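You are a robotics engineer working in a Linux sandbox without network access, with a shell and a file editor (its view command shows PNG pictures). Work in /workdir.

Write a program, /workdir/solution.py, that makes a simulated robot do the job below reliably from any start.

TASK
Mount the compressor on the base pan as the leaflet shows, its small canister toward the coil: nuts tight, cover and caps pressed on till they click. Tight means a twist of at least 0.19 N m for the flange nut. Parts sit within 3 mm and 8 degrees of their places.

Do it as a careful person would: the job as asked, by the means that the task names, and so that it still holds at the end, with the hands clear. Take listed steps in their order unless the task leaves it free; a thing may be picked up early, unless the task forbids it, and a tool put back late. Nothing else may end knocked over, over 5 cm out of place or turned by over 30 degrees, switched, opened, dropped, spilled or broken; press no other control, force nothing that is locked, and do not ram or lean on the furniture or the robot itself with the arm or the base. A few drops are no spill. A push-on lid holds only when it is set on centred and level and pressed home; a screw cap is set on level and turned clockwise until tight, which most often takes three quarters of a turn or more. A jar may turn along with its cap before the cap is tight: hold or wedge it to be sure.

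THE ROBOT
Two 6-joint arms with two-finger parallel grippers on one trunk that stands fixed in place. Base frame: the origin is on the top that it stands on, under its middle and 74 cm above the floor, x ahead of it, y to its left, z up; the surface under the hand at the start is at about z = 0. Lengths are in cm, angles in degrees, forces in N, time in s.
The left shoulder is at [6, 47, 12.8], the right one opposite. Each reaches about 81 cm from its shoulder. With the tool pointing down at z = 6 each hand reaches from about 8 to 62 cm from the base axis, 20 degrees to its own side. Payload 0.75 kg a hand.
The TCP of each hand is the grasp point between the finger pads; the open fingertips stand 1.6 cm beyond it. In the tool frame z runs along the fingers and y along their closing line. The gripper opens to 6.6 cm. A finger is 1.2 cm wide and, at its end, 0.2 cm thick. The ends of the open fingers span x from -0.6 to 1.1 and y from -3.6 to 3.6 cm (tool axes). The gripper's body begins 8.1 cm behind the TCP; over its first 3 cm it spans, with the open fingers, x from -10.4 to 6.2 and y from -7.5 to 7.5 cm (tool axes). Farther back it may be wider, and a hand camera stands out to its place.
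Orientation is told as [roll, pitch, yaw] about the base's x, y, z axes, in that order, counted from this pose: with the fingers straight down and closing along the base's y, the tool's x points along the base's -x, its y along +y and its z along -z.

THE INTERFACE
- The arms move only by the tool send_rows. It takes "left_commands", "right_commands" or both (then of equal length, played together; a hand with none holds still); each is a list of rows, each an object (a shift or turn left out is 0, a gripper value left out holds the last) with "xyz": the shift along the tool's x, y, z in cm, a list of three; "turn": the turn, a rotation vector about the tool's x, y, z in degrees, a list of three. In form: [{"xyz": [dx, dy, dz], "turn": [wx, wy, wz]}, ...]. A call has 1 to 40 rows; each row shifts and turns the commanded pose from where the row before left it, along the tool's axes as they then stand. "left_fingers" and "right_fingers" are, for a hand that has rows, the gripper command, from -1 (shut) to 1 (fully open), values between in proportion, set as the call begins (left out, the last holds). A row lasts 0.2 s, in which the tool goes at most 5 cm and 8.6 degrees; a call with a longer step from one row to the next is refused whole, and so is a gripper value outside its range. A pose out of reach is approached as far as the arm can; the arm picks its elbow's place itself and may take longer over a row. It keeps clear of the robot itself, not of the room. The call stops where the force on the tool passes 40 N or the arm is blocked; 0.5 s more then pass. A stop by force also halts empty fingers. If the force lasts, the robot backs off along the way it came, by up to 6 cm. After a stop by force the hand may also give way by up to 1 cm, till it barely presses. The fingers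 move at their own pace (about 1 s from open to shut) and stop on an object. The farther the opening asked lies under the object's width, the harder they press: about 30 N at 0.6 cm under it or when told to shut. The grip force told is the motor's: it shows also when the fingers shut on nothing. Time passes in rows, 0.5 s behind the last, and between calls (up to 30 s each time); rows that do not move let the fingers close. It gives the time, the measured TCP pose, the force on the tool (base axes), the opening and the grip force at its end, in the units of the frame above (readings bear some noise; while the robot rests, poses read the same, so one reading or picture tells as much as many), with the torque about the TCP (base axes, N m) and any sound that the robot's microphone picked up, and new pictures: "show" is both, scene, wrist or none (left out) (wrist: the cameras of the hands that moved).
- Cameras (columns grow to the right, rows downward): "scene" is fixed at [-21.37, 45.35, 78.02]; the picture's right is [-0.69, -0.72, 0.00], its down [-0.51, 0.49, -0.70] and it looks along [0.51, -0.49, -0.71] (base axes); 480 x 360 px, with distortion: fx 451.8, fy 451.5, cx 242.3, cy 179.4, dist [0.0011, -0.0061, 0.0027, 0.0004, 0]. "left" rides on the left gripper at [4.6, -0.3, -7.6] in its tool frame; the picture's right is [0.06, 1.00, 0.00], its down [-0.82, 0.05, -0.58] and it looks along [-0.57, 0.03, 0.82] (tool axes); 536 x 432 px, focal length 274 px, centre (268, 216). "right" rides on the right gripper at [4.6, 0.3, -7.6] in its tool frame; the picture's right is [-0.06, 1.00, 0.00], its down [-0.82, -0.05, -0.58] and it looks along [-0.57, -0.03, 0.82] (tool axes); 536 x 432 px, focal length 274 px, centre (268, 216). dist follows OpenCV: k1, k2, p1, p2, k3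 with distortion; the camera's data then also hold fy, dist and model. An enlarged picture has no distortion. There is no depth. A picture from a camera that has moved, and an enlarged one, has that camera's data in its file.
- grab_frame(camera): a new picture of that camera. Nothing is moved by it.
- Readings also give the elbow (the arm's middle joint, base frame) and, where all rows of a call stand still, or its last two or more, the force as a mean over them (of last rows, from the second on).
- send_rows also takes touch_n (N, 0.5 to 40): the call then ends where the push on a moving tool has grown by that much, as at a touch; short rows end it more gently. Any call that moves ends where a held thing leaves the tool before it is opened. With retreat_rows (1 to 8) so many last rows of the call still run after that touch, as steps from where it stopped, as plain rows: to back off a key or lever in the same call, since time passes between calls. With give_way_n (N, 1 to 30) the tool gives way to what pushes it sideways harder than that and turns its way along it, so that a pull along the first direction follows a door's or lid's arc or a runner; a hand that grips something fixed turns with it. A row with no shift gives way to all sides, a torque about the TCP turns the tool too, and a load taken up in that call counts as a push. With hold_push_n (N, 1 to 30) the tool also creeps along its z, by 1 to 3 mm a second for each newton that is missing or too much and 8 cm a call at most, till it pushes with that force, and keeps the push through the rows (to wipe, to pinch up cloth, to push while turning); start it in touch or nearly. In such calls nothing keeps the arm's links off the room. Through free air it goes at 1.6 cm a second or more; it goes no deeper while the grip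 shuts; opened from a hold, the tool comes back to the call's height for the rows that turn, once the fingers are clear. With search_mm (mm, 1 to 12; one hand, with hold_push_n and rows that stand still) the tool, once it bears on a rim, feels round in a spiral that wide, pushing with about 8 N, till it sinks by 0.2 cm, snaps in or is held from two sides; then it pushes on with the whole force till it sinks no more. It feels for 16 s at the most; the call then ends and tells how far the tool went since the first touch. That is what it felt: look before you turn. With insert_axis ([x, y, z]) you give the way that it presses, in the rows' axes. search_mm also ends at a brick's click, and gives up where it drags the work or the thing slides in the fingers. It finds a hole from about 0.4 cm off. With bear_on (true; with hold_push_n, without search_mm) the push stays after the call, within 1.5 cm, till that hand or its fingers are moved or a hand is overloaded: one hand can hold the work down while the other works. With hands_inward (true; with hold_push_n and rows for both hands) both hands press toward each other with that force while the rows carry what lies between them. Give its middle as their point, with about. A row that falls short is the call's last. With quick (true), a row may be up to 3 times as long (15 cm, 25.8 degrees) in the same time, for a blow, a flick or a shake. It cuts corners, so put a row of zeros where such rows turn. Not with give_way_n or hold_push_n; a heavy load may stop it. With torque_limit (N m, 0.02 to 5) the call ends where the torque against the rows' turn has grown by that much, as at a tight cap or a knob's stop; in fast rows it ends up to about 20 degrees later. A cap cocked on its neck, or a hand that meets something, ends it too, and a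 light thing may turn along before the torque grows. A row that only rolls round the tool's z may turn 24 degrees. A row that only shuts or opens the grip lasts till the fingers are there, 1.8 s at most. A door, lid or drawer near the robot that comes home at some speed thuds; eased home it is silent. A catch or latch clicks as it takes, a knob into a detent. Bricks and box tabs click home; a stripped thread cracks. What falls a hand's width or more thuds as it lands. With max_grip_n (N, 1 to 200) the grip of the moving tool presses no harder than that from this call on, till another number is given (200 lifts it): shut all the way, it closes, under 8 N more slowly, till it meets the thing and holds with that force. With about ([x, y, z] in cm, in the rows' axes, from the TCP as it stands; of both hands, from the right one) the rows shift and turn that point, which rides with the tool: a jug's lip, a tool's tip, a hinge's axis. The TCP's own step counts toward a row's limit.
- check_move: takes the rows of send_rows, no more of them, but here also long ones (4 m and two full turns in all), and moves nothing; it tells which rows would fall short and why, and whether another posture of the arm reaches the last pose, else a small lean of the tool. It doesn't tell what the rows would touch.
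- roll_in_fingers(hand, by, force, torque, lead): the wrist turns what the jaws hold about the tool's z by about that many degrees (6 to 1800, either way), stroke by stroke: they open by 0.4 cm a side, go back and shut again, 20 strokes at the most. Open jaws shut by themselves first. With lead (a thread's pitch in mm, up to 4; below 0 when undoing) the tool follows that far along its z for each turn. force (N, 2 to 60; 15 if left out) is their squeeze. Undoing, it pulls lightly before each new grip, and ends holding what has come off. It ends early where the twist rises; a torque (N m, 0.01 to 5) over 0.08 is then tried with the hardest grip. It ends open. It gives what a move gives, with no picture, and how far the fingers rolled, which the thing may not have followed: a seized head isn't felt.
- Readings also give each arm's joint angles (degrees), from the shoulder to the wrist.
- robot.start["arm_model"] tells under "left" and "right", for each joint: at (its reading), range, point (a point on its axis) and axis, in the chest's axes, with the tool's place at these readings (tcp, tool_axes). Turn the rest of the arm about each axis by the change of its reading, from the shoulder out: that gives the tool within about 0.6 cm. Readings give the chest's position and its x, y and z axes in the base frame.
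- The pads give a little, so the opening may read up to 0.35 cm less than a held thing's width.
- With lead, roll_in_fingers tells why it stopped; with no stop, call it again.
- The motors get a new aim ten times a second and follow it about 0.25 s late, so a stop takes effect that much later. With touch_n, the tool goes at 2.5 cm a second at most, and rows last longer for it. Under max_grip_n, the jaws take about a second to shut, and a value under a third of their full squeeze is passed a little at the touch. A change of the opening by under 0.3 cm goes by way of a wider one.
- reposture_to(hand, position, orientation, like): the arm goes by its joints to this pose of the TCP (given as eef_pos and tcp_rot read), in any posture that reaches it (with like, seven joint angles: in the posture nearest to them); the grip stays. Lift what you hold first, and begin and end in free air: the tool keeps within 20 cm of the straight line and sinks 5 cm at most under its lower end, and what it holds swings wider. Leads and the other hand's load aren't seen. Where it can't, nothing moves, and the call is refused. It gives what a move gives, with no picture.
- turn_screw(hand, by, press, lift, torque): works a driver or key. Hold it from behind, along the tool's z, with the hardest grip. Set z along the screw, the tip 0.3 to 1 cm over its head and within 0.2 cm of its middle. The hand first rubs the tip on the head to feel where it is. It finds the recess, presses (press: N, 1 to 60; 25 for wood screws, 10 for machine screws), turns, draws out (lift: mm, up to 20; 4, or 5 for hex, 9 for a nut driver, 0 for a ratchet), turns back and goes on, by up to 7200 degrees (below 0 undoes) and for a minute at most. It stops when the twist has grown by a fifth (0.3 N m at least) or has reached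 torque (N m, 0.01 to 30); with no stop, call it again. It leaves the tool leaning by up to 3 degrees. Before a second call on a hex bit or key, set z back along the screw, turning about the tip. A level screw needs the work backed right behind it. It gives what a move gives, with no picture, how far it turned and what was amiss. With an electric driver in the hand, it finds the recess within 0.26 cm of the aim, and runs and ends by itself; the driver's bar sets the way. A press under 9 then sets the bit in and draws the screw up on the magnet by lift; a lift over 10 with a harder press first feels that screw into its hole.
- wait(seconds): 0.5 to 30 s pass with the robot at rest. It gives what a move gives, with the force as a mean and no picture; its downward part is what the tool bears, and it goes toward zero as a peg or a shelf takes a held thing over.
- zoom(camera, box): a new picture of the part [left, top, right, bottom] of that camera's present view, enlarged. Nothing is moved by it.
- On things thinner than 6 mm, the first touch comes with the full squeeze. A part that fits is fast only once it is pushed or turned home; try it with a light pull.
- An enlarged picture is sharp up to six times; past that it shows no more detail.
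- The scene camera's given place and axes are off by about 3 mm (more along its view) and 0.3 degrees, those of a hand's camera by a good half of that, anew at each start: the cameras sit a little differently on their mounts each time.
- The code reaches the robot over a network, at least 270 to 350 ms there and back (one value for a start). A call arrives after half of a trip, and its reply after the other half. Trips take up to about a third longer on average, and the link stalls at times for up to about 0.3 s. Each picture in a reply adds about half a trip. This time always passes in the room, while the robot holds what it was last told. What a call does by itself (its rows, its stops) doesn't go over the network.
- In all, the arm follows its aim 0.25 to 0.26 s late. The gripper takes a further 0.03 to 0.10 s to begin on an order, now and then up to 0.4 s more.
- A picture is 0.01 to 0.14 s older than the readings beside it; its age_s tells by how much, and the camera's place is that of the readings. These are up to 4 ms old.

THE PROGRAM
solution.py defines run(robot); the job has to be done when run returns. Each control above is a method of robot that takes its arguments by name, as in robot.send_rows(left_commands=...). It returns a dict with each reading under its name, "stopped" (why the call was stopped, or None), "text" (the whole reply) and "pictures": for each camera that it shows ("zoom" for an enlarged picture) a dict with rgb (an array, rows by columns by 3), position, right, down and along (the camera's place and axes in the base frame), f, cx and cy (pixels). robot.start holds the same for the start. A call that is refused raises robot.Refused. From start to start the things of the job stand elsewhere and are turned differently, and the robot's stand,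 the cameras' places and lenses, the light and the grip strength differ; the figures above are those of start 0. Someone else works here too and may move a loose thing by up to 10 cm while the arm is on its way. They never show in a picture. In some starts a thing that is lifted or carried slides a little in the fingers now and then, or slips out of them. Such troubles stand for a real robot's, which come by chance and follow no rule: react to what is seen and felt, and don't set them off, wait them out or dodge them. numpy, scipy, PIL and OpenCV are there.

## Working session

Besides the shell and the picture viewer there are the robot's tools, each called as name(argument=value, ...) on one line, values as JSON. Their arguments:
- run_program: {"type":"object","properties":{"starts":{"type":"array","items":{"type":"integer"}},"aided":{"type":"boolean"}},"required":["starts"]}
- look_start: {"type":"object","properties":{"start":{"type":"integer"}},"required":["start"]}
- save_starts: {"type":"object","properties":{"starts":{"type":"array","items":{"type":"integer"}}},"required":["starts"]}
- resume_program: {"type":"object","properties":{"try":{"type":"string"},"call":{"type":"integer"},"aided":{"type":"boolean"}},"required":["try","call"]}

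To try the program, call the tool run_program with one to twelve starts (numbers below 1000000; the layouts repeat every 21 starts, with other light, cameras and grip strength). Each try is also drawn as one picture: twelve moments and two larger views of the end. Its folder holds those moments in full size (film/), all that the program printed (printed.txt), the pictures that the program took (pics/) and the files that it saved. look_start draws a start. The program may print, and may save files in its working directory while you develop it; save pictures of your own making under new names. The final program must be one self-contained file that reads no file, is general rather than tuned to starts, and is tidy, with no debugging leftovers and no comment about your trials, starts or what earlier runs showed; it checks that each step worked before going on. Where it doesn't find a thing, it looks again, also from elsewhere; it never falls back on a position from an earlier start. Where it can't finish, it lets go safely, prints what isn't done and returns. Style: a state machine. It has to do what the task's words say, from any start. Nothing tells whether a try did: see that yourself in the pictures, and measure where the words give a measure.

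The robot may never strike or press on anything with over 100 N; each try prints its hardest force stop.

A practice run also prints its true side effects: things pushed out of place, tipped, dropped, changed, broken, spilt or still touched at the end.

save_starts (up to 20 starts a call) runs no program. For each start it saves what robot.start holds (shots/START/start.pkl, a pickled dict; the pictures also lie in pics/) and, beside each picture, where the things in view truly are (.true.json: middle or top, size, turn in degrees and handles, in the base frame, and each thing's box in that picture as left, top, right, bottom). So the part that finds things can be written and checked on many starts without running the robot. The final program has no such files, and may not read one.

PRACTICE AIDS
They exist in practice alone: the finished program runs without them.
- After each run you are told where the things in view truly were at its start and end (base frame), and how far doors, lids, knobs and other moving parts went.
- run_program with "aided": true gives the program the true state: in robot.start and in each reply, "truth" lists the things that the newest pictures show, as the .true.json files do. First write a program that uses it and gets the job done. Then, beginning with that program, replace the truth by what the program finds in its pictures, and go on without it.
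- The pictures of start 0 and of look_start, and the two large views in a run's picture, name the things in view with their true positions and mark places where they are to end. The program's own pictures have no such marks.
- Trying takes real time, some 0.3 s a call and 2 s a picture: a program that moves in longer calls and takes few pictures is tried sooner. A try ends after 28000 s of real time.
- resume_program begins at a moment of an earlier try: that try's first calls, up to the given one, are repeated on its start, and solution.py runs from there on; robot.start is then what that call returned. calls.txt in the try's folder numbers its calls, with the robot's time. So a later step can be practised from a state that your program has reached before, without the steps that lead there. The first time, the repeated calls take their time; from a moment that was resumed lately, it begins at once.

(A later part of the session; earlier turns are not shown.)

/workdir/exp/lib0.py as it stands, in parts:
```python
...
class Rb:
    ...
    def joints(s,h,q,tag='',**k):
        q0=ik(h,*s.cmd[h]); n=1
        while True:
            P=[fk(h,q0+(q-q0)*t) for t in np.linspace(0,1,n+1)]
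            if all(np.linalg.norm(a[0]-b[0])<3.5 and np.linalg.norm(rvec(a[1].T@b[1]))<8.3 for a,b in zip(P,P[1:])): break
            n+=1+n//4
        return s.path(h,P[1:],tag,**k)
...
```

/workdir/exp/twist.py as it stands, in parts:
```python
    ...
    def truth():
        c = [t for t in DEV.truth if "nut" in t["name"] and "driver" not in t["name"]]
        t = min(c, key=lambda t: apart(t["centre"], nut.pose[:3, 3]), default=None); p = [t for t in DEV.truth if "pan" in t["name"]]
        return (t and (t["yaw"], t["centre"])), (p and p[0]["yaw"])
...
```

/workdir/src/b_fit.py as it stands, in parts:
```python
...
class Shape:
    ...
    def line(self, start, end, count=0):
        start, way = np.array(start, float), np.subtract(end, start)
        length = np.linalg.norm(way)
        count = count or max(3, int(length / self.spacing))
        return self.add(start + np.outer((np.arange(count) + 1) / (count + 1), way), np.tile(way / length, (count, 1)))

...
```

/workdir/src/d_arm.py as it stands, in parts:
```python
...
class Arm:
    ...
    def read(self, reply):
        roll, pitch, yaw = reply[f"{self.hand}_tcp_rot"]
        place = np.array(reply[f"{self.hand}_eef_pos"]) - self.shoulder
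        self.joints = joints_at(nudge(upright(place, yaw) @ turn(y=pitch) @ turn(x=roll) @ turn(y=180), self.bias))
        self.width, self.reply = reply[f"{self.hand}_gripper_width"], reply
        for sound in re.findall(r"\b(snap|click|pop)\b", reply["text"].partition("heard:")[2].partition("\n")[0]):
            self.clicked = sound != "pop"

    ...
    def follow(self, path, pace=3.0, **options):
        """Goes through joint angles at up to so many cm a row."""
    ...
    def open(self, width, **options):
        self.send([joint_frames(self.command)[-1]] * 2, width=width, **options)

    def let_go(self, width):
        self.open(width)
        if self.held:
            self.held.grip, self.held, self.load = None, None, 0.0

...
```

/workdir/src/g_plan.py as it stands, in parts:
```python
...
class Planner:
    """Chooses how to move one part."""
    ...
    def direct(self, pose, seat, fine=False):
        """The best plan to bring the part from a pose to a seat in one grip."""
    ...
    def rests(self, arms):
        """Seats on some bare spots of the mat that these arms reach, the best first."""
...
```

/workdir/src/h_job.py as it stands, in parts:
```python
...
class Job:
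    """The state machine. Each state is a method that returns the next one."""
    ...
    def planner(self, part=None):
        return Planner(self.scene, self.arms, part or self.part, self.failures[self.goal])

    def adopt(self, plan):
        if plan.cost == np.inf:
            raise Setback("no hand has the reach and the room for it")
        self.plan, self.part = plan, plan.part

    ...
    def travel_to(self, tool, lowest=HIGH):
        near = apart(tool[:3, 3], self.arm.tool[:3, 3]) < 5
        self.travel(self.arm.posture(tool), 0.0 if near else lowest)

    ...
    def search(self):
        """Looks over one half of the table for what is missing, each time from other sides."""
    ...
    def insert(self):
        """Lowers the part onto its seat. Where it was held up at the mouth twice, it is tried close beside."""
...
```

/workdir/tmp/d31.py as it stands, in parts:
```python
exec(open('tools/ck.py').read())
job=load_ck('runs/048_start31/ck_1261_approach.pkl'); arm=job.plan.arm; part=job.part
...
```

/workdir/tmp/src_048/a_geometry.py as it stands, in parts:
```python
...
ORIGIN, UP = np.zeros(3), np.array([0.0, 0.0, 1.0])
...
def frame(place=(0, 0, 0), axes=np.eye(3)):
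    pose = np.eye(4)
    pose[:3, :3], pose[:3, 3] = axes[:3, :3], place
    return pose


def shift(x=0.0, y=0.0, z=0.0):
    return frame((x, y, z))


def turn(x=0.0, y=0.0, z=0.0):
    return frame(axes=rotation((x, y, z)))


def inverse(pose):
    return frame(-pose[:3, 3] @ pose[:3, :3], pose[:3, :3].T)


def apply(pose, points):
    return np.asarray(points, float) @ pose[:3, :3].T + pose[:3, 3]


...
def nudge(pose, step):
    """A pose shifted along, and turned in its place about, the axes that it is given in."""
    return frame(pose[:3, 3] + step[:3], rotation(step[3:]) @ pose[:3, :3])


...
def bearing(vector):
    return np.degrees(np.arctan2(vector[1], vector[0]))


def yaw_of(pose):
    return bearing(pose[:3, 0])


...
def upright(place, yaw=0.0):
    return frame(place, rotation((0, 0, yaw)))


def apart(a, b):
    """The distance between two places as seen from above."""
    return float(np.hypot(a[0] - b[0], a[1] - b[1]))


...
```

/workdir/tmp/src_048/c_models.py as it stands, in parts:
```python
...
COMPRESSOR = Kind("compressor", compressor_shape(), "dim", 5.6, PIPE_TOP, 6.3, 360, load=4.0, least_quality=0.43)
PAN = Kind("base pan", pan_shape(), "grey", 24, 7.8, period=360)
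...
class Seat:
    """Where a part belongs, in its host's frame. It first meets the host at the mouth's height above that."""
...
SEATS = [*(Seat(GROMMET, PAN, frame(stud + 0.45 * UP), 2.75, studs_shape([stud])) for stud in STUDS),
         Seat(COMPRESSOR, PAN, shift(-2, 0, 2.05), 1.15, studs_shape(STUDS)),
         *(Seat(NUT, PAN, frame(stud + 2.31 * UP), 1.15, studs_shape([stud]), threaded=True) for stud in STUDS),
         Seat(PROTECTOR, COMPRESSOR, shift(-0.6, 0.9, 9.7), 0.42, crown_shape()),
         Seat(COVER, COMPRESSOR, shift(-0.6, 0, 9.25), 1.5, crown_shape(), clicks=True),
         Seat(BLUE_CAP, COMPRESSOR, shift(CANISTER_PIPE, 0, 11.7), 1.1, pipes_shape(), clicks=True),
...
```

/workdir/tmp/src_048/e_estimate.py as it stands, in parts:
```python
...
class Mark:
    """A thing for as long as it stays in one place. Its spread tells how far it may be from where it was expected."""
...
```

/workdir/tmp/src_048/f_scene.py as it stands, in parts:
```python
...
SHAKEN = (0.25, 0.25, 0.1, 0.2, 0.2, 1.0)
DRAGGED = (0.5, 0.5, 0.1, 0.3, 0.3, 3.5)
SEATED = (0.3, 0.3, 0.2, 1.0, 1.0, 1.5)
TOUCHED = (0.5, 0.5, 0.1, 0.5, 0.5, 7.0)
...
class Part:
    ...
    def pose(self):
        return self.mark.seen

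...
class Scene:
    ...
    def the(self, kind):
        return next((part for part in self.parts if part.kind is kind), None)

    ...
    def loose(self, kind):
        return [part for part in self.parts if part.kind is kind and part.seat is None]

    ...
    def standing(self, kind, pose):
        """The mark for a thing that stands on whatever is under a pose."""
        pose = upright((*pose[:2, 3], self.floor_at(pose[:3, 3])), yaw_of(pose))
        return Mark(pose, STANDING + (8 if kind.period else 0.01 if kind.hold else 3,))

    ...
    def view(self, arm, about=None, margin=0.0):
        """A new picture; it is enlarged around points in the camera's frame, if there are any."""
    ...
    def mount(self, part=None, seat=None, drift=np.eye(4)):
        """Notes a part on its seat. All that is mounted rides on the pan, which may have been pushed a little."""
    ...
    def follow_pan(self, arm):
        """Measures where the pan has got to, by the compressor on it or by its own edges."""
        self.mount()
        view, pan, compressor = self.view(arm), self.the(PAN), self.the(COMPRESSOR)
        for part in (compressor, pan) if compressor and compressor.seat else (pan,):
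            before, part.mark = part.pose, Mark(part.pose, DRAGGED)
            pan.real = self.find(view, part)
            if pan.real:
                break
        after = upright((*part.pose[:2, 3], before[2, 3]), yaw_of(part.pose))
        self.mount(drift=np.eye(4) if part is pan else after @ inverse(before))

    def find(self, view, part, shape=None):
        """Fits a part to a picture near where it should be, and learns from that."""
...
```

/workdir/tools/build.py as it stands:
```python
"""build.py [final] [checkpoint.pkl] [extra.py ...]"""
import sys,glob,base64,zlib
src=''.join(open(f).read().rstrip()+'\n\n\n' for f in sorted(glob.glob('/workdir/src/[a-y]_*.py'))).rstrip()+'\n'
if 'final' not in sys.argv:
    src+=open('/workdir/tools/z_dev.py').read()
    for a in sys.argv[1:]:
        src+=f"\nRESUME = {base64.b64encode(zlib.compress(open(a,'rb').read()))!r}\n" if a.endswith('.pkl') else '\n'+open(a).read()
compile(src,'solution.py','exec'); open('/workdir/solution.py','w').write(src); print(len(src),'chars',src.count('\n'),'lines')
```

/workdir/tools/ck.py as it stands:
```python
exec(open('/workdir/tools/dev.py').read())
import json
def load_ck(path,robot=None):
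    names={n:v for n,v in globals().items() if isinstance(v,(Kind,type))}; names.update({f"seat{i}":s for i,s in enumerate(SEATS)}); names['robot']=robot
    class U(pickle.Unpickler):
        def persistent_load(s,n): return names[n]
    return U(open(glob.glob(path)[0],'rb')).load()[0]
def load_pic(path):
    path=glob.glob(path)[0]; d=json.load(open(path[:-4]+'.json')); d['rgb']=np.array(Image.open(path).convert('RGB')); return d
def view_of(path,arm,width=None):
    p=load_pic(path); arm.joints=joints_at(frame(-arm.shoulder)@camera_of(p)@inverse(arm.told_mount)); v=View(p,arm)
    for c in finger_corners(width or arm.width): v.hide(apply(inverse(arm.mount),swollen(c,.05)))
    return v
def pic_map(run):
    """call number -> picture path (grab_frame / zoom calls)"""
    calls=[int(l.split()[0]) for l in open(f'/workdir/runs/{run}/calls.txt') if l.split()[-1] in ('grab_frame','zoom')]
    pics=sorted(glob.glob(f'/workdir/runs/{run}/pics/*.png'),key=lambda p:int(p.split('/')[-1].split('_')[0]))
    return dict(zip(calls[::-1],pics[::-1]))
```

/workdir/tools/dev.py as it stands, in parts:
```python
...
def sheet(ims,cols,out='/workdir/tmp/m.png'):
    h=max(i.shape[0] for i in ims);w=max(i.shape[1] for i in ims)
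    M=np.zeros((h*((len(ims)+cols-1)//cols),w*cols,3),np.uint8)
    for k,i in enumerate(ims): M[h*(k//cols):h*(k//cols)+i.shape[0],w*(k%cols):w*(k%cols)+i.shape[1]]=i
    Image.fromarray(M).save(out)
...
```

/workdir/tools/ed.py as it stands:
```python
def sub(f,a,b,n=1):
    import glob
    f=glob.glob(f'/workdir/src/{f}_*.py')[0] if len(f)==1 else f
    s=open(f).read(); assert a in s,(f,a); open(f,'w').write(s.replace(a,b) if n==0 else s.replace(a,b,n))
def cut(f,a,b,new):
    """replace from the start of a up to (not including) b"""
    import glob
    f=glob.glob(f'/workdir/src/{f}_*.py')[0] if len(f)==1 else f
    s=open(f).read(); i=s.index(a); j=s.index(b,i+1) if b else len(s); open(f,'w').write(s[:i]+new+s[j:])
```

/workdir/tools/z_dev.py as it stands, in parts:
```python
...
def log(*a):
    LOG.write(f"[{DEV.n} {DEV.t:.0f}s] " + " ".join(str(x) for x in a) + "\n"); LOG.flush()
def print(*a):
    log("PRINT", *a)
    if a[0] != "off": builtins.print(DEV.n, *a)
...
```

```bash
cd /workdir && cat > tmp/d47.py <<'E'
exec(open('tools/ck.py').read())
import time
rng=np.random.default_rng(1)
for R in ['049_start47','049_start42','049_start34','049_start36','049_start39','049_start52']:
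    L=open(f'runs/{R}/log.txt').read().split('\n'); pm=pic_map(R)
    ns=sorted({int(l[1:].split()[0]) for l in L if ('fit compressor' in l and '8.7] yaw' in l or 'fit base pan' in l)})
    ns=[n for n in ns if n>45 and n in pm and 'zoom' not in pm[n]][:2]
    cks=sorted(glob.glob(f'runs/{R}/ck_*.pkl'))
    for n in ns:
        tr=[re.search(r'truth(\[.*?\] yaw\S+)',l).group(1) for l in L if l.startswith(f'[{n} ') and 'truth' in l][:1]
        out=[]
        for k in range(4):
            job=load_ck([c for c in cks if int(c.split('ck_')[1][:4])<n][-1]); sc=job.scene
            arm=next(a for a in job.arms if a.hand in pm[n]); v=view_of(pm[n],arm,arm.width if arm.held else 6.6)
            sc.the(PAN).mark=Mark(sc.the(PAN).pose@upright((*rng.uniform(-5,5,2)*(k>0),0),rng.uniform(-10,10)*(k>0)),SHAKEN); sc.mount()
            c=sc.the(COMPRESSOR); part=c if c.seat else sc.the(PAN)
            part.mark=Mark(part.pose,(2.5,2.5,0.1,0.3,0.3,5)); t=time.time()
            ok=sc.find(v,part)
            out.append(f"{ok and round(float(part.mark.latest.quality),2)} {part.pose[:2,3].round(1)} {yaw_of(part.pose):.1f}")
        print(R,n,part.kind.name,tr,*out,sep=' | ')
E
python3 tmp/d47.py
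```

```text
049_start47 | 359 | compressor | ['[29.0, -3.9, 8.7] yaw-88.0'] | 0.48 [29.6 -3.6] 4.2 | 0.65 [29.7 -3.8] 2.1 | 0.64 [29.7 -3.8] 2.1 | False [24.5  2.7] 0.8
049_start47 | 381 | compressor | ['[29.0, -3.9, 8.7] yaw-88.0'] | 0.65 [29.7 -3.7] 2.1 | 0.63 [29.6 -3.8] 1.8 | 0.56 [29.6 -3.6] 4.6 | False [27.2 -0.7] 11.7
049_start42 | 557 | compressor | ['[27.6, 0.1, 8.7] yaw-86.0'] | 0.67 [27.9  0.4] 4.5 | 0.68 [27.8  0.4] 4.6 | 0.67 [27.8  0.4] 4.4 | 0.67 [27.9  0.4] 4.6
049_start42 | 603 | compressor | ['[27.6, 0.1, 8.7] yaw-86.0'] | 0.68 [27.8  0.4] 4.4 | 0.55 [27.4  1.1] 5.1 | 0.68 [27.8  0.4] 4.5 | 0.68 [27.8  0.4] 4.5
049_start34 | 565 | compressor | ['[27.6, -0.1, 8.7] yaw-85.0'] | 0.61 [28.1  1.1] 5.7 | 0.6 [28.2  1.1] 5.3 | 0.58 [28.1  1.1] 6.4 | 0.61 [28.1  1.1] 5.4
049_start34 | 598 | compressor | ['[27.6, -0.1, 8.7] yaw-85.0'] | 0.62 [28.1  1.1] 5.6 | 0.63 [28.1  1.1] 5.6 | 0.61 [28.   1.2] 6.3 | 0.56 [28.1  1.1] 5.3
049_start36 | 472 | compressor | ['[22.5, -4.2, 8.7] yaw-87.0'] | 0.7 [22.6 -3.3] 4.8 | 0.75 [22.5 -3.3] 4.3 | 0.68 [22.7 -3.3] 5.3 | 0.66 [22.6 -3.2] 4.1
049_start36 | 516 | compressor | ['[22.5, -4.2, 8.7] yaw-87.0'] | 0.69 [22.6 -3.3] 4.6 | 0.69 [22.6 -3.3] 4.6 | 0.54 [22.5 -3.2] 7.3 | 0.49 [22.7 -3.3] -3.1
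049_start39 | 236 | base pan | ['[31.0, -10.0, 3.9] yaw-90.0'] | 0.94 [30.9 -9.4] 0.4 | 0.93 [30.9 -9.4] 0.4 | 0.89 [31.1 -9.1] 0.3 | 0.92 [30.9 -9.4] 0.5
049_start39 | 451 | compressor | ['[27.7, -9.6, 8.7] yaw-86.0'] | 0.76 [28.1 -8.7] 4.2 | 0.76 [28.  -8.7] 4.1 | 0.77 [28.1 -8.7] 4.1 | 0.79 [28.  -8.6] 3.8
049_start52 | 501 | compressor | ['[27.9, -4.8, 8.7] yaw-87.0'] | 0.71 [28.5 -4.7] 3.5 | 0.74 [28.5 -4.7] 3.4 | 0.78 [28.5 -4.7] 3.2 | 0.77 [28.5 -4.7] 3.3
049_start52 | 534 | compressor | ['[27.8, -4.8, 8.7] yaw-87.0'] | 0.71 [28.5 -4.7] 3.4 | 0.7 [28.5 -4.7] 3.6 | 0.7 [28.5 -4.7] 3.3 | 0.67 [28.4 -4.6] 4.1
```

```bash
cd /workdir && cat > tmp/e51.py <<'E'
import sys; sys.path.insert(0,'tools')
from ed import *
cut('f','''        for part in (compressor, pan) if compressor''','''        after = upright''','''        part = compressor if compressor and compressor.seat else pan
        before = part.pose
        for spread in (DRAGGED, SHOVED, DRAGGED):
            part.mark = Mark(part.pose, spread)
            pan.real = self.find(view, part)
            if pan.real and part.mark.latest.quality > part.kind.least_quality + 0.15:
                break
''')
sub('f','''SEATED = ''','''SHOVED = (2.5, 2.5, 0.1, 0.3, 0.3, 5.0)
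SEATED = ''')
E
python3 tmp/e51.py; ls runs/040_start0 | grep -v -E "^(ck|fit)_"; ls runs/040_start0/film; cat > exp/drop.py <<'E'
MAXSET = 12
_rng = np.random.default_rng(5)
ORDER = [SEATS[i] for i in (4, 5, 6, 0, 1, 7, 8, 9, 10)]
DONE = []
def choose(self):
    if not ORDER: return None
    self.goal = ORDER.pop(0)
    parts = [p for p in self.scene.loose(self.goal.kind) if p not in DONE]
    if not parts: return self.choose
    DONE.append(parts[0]); pl = self.planner(parts[0])
    self.adopt(pl.direct(parts[0].pose, Seat(parts[0].kind, None, parts[0].pose)))
    return self.approach
Job.choose = choose
Planner.plan = lambda s, seat: s.direct(s.part.pose, Seat(s.kind, None, s.part.pose))
def carry(self):
    arm, part = self.arm, self.part
    rng = np.random.default_rng(int(arm.joints[0] * 1000) % 100000)
    rest = self.planner().rests([arm])[0].pose[:3, 3]
    h = rng.choice([7, 10, 18]); a = rng.uniform(0, 360); way = apply(turn(z=a), (6, 0, 0))
    base = upright(rest + h * UP, bearing(rest - arm.shoulder)) @ frame(axes=turn(z=-yaw_of(arm.tool @ turn(z=90)) - 90 + 180) @ arm.tool)
    self.travel_to(frame(-way) @ base)
    path = arm.line(arm.tool, nudge(base, np.r_[way, 0, 0, 25]))[1::2]
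    arm.follow(path, width=arm.width + 1)
    arm.let_go(6.6)
    self.travel_to(upright(rest + 16 * UP, bearing(rest - arm.shoulder)) @ shift(2) @ turn(y=180))
    self.scene.view(arm)
    c = [t for t in DEV.truth if part.kind.name.split()[-1] in t["name"] and part.kind.name.split()[0] in t["name"]]
    if c:
        t = min(c, key=lambda t: apart(t["centre"], rest))
        log("DROP", part.kind.name, h, t["centre"], "tilt", t["tilt"], "off", round(apart(t["centre"], rest), 1))
        part.mark = self.scene.standing(part.kind, frame(t["centre"]))
        self.scene.view(arm, apply(inverse(arm.tool @ arm.mount), [t["centre"]]), 3)
    else: log("DROP", part.kind.name, h, "unseen")
    return self.choose
Job.carry = carry
E
python3 tools/build.py exp/drop.py
```

```text
calls.txt
film
film.png
log.txt
moves.txt
pics
printed.txt
solution.py
00_0s.png
01_28s.png
02_55s.png
03_101s.png
04_129s.png
05_163s.png
06_208s.png
07_261s.png
08_326s.png
09_451s.png
10_583s.png
11_708s.png
102610 chars 2090 lines
```

run_program(starts=[1,2,8,13], aided=true)

```text
start 1: the program ran to its end; ended at 625 s after 298 calls; force stops 0; side effects: none; picture: runs/050_start1/film.png
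truly, at the start (base frame, cm): compressor middle [29.8, 25.1, 6.4], turned -49.0 degrees; rubber grommet middle [30.0, -28.4, 0.8], turned 36.0 degrees; rubber grommet middle [8.8, -3.0, 0.8], turned -43.0 degrees; rubber grommet middle [16.6, -24.7, 0.8], turned -34.0 degrees; overload protector middle [36.2, 38.0, 0.7], turned -98.0 degrees; flange nut middle [14.6, -15.2, 0.5], turned -160.0 degrees; flange nut middle [13.8, -33.0, 0.5], turned 160.0 degrees; flange nut middle [37.9, -21.7, 0.5], turned 175.0 degrees; terminal cover middle [45.6, 28.0, 1.2], turned 99.0 degrees; red pipe cap middle [47.2, 10.7, 0.8], turned -160.0 degrees; blue pipe cap middle [44.8, 36.4, 0.8], turned -168.0 degrees; base pan middle [31.0, 0.0, 3.9], turned -90.0 degrees; leaflet middle [64.1, -7.9, 13.3], turned -84.0 degrees; nut driver middle [33.0, -39.0, 9.3], turned -90.0 degrees
truly, at the end (base frame, cm): compressor middle [29.8, 25.1, 6.4], turned -49.0 degrees; rubber grommet middle [29.2, -26.4, 0.8], turned 41.0 degrees; rubber grommet middle [6.0, -17.1, 0.8], turned 46.0 degrees; rubber grommet middle [16.6, -24.7, 0.8], turned -34.0 degrees; flange nut middle [47.5, -32.5, 0.5], turned 120.0 degrees; flange nut middle [42.8, -18.4, 0.5], turned 126.0 degrees; flange nut middle [46.8, -48.2, 0.5], turned 82.0 degrees; terminal cover middle [27.3, 52.4, 1.2], turned 102.0 degrees; red pipe cap middle [40.5, 30.7, 0.7], turned -95.0 degrees; blue pipe cap middle [52.6, 47.0, 0.8], turned -143.0 degrees; nut driver middle [33.0, -39.0, 9.3], turned -90.0 degrees; base pan middle [31.0, 0.0, 3.9], turned -90.0 degrees; leaflet middle [64.1, -7.9, 13.3], turned -84.0 degrees

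start 2: the program ran to its end; ended at 637 s after 299 calls; force stops 0; side effects: none; picture: runs/050_start2/film.png
truly, at the start (base frame, cm): compressor middle [36.4, 20.9, 6.4], turned 74.0 degrees; rubber grommet middle [42.0, -32.3, 0.8], turned 38.0 degrees; rubber grommet middle [11.6, -25.7, 0.8], turned -96.0 degrees; rubber grommet middle [27.6, -42.6, 0.8], turned -72.0 degrees; overload protector middle [19.4, 25.2, 0.7], turned 57.0 degrees; flange nut middle [29.2, -23.2, 0.5], turned 132.0 degrees; flange nut middle [45.4, -19.4, 0.5], turned -62.0 degrees; flange nut middle [11.9, -30.7, 0.5], turned 172.0 degrees; terminal cover middle [47.4, 36.0, 1.2], turned 101.0 degrees; red pipe cap middle [24.6, 33.2, 0.8], turned 116.0 degrees; blue pipe cap middle [28.6, 31.7, 0.8], turned 125.0 degrees; base pan middle [31.0, -5.0, 3.9], turned -90.0 degrees; leaflet middle [60.9, 4.0, 13.3], turned -97.0 degrees; nut driver middle [33.0, -44.0, 9.3], turned -90.0 degrees
truly, at the end (base frame, cm): compressor middle [36.4, 20.9, 6.4], turned 74.0 degrees; rubber grommet middle [38.3, -39.5, 0.8], turned -66.0 degrees; rubber grommet middle [56.5, -34.7, 1.1], turned -165.0 degrees; rubber grommet middle [27.6, -42.6, 0.8], turned -72.0 degrees; flange nut middle [47.9, -47.1, 0.5], turned 144.0 degrees; flange nut middle [9.7, -6.0, 0.5], turned -126.0 degrees; flange nut middle [48.4, -42.6, 0.5], turned 102.0 degrees; terminal cover middle [45.5, 45.1, 1.2], turned 81.0 degrees; red pipe cap middle [15.7, 10.0, 0.8], turned 65.0 degrees; blue pipe cap middle [41.6, 27.6, 0.8], turned -57.0 degrees; nut driver middle [33.0, -44.0, 9.3], turned -90.0 degrees; base pan middle [31.0, -5.0, 3.9], turned -90.0 degrees

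start 8: the program ran to its end; ended at 632 s after 302 calls; force stops 0; side effects: none; picture: runs/050_start8/film.png
truly, at the start (base frame, cm): compressor middle [29.0, 24.8, 6.4], turned -174.0 degrees; rubber grommet middle [14.2, -3.3, 0.8], turned -8.0 degrees; rubber grommet middle [13.5, -29.0, 0.8], turned 123.0 degrees; rubber grommet middle [9.4, -18.3, 0.8], turned -144.0 degrees; overload protector middle [18.1, 41.0, 0.7], turned 86.0 degrees; flange nut middle [30.8, -20.0, 0.5], turned -156.0 degrees; flange nut middle [30.9, -33.8, 0.5], turned -163.0 degrees; flange nut middle [17.3, -17.1, 0.5], turned 56.0 degrees; terminal cover middle [11.5, 13.4, 1.2], turned -146.0 degrees; red pipe cap middle [36.8, 38.2, 0.8], turned -4.0 degrees; blue pipe cap middle [31.7, 42.9, 0.8], turned 107.0 degrees; nut driver middle [33.0, -39.0, 9.3], turned -90.0 degrees; base pan middle [31.0, 0.0, 3.9], turned -90.0 degrees; leaflet middle [61.0, -10.7, 13.3], turned -81.0 degrees
truly, at the end (base frame, cm): compressor middle [29.0, 24.8, 6.4], turned -174.0 degrees; rubber grommet middle [49.8, -36.1, 1.1], turned -148.0 degrees; rubber grommet middle [45.9, -51.8, 0.8], turned 66.0 degrees; rubber grommet middle [9.4, -18.3, 0.8], turned -144.0 degrees; overload protector middle [59.2, 52.8, 0.8], turned -36.0 degrees; flange nut middle [35.7, -28.9, 0.5], turned -178.0 degrees; flange nut middle [34.2, -56.3, 0.5], turned 79.0 degrees; flange nut middle [53.2, -49.1, 0.5], turned -37.0 degrees; terminal cover middle [38.5, 49.2, 1.2], turned -81.0 degrees; red pipe cap middle [48.1, 33.0, 0.8], turned 5.0 degrees; blue pipe cap middle [42.0, 31.3, 0.8], turned 90.0 degrees; nut driver middle [33.0, -39.0, 9.3], turned -90.0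 degrees; base pan middle [31.0, 0.0, 3.9], turned -90.0 degrees

start 13: the program ran to its end; ended at 596 s after 292 calls; force stops 0; side effects: cp overload on the floor; picture: runs/050_start13/film.png
truly, at the start (base frame, cm): compressor middle [28.6, 26.6, 6.4], turned 28.0 degrees; rubber grommet middle [15.3, -15.2, 0.8], turned 157.0 degrees; rubber grommet middle [16.6, -36.2, 0.8], turned 105.0 degrees; rubber grommet middle [13.8, -10.5, 0.8], turned -170.0 degrees; overload protector middle [46.8, 27.6, 0.7], turned -65.0 degrees; flange nut middle [36.8, -20.8, 0.5], turned 138.0 degrees; flange nut middle [46.2, -10.4, 0.5], turned -67.0 degrees; terminal cover middle [47.6, 43.5, 1.2], turned 28.0 degrees; red pipe cap middle [50.4, 29.4, 0.8], turned -33.0 degrees; blue pipe cap middle [31.4, 46.2, 0.8], turned 156.0 degrees; base pan middle [31.0, 0.0, 3.9], turned -90.0 degrees; leaflet middle [62.6, 0.5, 13.3], turned -81.0 degrees; nut driver middle [33.0, -39.0, 9.3], turned -90.0 degrees
truly, at the end (base frame, cm): compressor middle [32.8, 23.3, 6.4], turned 32.0 degrees; rubber grommet middle [28.6, -15.1, 1.1], turned -82.0 degrees; rubber grommet middle [16.6, -36.2, 0.8], turned 105.0 degrees; rubber grommet middle [12.2, -18.2, 0.8], turned -167.0 degrees; flange nut middle [52.6, -46.9, 0.5], turned 89.0 degrees; flange nut middle [35.2, -53.1, 0.5], turned 141.0 degrees; terminal cover middle [48.9, 59.5, 1.2], turned 97.0 degrees; red pipe cap middle [49.3, 40.4, 0.8], turned -87.0 degrees; blue pipe cap middle [37.2, 40.9, 0.8], turned 143.0 degrees; nut driver middle [33.0, -39.0, 9.3], turned -90.0 degrees; leaflet middle [62.6, 0.5, 13.3], turned -81.0 degrees; base pan middle [31.0, 0.0, 3.9], turned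 -90.0 degrees
```

```bash
cd /workdir; grep -E "DROP" runs/050_*/log.txt | cut -c6-150
```

```text
050_start1/log.txt:[70 157s] DROP flange nut 7 [46.8, -48.2, 0.5] tilt 0 off 5.8
050_start1/log.txt:[102 234s] DROP flange nut 7 [47.5, -32.5, 0.5] tilt 0 off 6.5
050_start1/log.txt:[128 294s] DROP flange nut 10 [42.8, -18.4, 0.5] tilt 0 off 4.6
050_start1/log.txt:[154 338s] DROP grommet 10 [29.2, -26.4, 0.8] tilt 0 off 5.8
050_start1/log.txt:[183 396s] DROP grommet 7 [6.0, -17.1, 0.8] tilt 0 off 6.5
050_start1/log.txt:[211 461s] DROP overload protector 10 [53.3, 62.4, 0.7] tilt 0 off 10.0
050_start1/log.txt:[238 513s] DROP terminal cover 7 [27.3, 52.4, 1.2] tilt 180 off 13.7
050_start1/log.txt:[264 561s] DROP blue cap 10 [52.6, 47.0, 0.8] tilt 0 off 5.6
050_start1/log.txt:[296 623s] DROP red cap 18 [40.5, 30.7, 0.7] tilt 90 off 7.0
050_start13/log.txt:[65 141s] DROP flange nut 18 [52.6, -46.9, 0.5] tilt 0 off 6.6
050_start13/log.txt:[97 204s] DROP flange nut 18 [44.0, -31.6, 0.5] tilt 0 off 5.7
050_start13/log.txt:[124 261s] DROP flange nut 18 [35.2, -53.1, 0.5] tilt 0 off 5.8
050_start13/log.txt:[151 318s] DROP grommet 18 [28.6, -15.1, 1.1] tilt 90 off 10.8
050_start13/log.txt:[177 368s] DROP grommet 7 [12.2, -18.2, 0.8] tilt 0 off 6.6
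050_start13/log.txt:[207 440s] DROP overload protector 18 [49.8, 10.3, -73.2] tilt 90 off 39.8
050_start13/log.txt:[238 501s] DROP terminal cover 7 [48.9, 59.5, 1.2] tilt 0 off 6.6
050_start13/log.txt:[264 549s] DROP blue cap 7 [37.2, 40.9, 0.8] tilt 0 off 6.2
050_start13/log.txt:[290 594s] DROP red cap 7 [49.3, 40.4, 0.8] tilt 0 off 6.4
050_start2/log.txt:[70 160s] DROP flange nut 10 [47.9, -47.1, 0.5] tilt 0 off 6.3
050_start2/log.txt:[101 234s] DROP flange nut 10 [9.7, -6.0, 0.5] tilt 0 off 6.0
050_start2/log.txt:[132 303s] DROP flange nut 7 [48.4, -42.6, 0.5] tilt 0 off 4.9
050_start2/log.txt:[158 344s] DROP grommet 10 [38.3, -39.5, 0.8] tilt 180 off 8.5
050_start2/log.txt:[186 401s] DROP grommet 18 [56.5, -34.7, 1.1] tilt 90 off 10.6
050_start2/log.txt:[215 474s] DROP overload protector 7 [35.8, 55.9, 0.7] tilt 0 off 6.0
050_start2/log.txt:[242 523s] DROP terminal cover 10 [45.5, 45.1, 1.2] tilt 0 off 5.8
050_start2/log.txt:[270 581s] DROP blue cap 7 [41.6, 27.6, 0.8] tilt 0 off 5.0
050_start2/log.txt:[297 634s] DROP red cap 10 [15.7, 10.0, 0.8] tilt 0 off 6.0
050_start8/log.txt:[71 157s] DROP flange nut 10 [53.2, -49.1, 0.5] tilt 0 off 5.0
050_start8/log.txt:[97 208s] DROP flange nut 10 [35.7, -28.9, 0.5] tilt 0 off 6.6
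050_start8/log.txt:[128 274s] DROP flange nut 7 [34.2, -56.3, 0.5] tilt 0 off 7.6
050_start8/log.txt:[157 340s] DROP grommet 18 [49.8, -36.1, 1.1] tilt 90 off 5.4
050_start8/log.txt:[185 400s] DROP grommet 7 [45.9, -51.8, 0.8] tilt 0 off 5.4
050_start8/log.txt:[213 460s] DROP overload protector 7 [59.2, 52.8, 0.8] tilt 90 off 9.2
050_start8/log.txt:[246 534s] DROP terminal cover 18 [38.5, 49.2, 1.2] tilt 0 off 6.2
050_start8/log.txt:[273 582s] DROP blue cap 7 [42.0, 31.3, 0.8] tilt 0 off 6.0
050_start8/log.txt:[300 630s] DROP red cap 10 [48.1, 33.0, 0.8] tilt 0 off 6.3
```

```bash
cd /workdir && cat > tmp/v.py <<'E'
exec(open('tools/ck.py').read())
ims=[]
for R,n in [('050_start1',240),('050_start1',298),('050_start13',153),('050_start2',160),('050_start2',188),('050_start8',159),('050_start8',215),('050_start2',217),('050_start1',156)]:
    im=load_pic(pic_map(R)[n])['rgb'].copy(); cv2.putText(im,f'{R} {n}',(3,18),0,.6,(255,255,0),1,cv2.LINE_AA); ims.append(im)
sheet(ims,3)
E
python3 tmp/v.py
```

```text
(no output)
```

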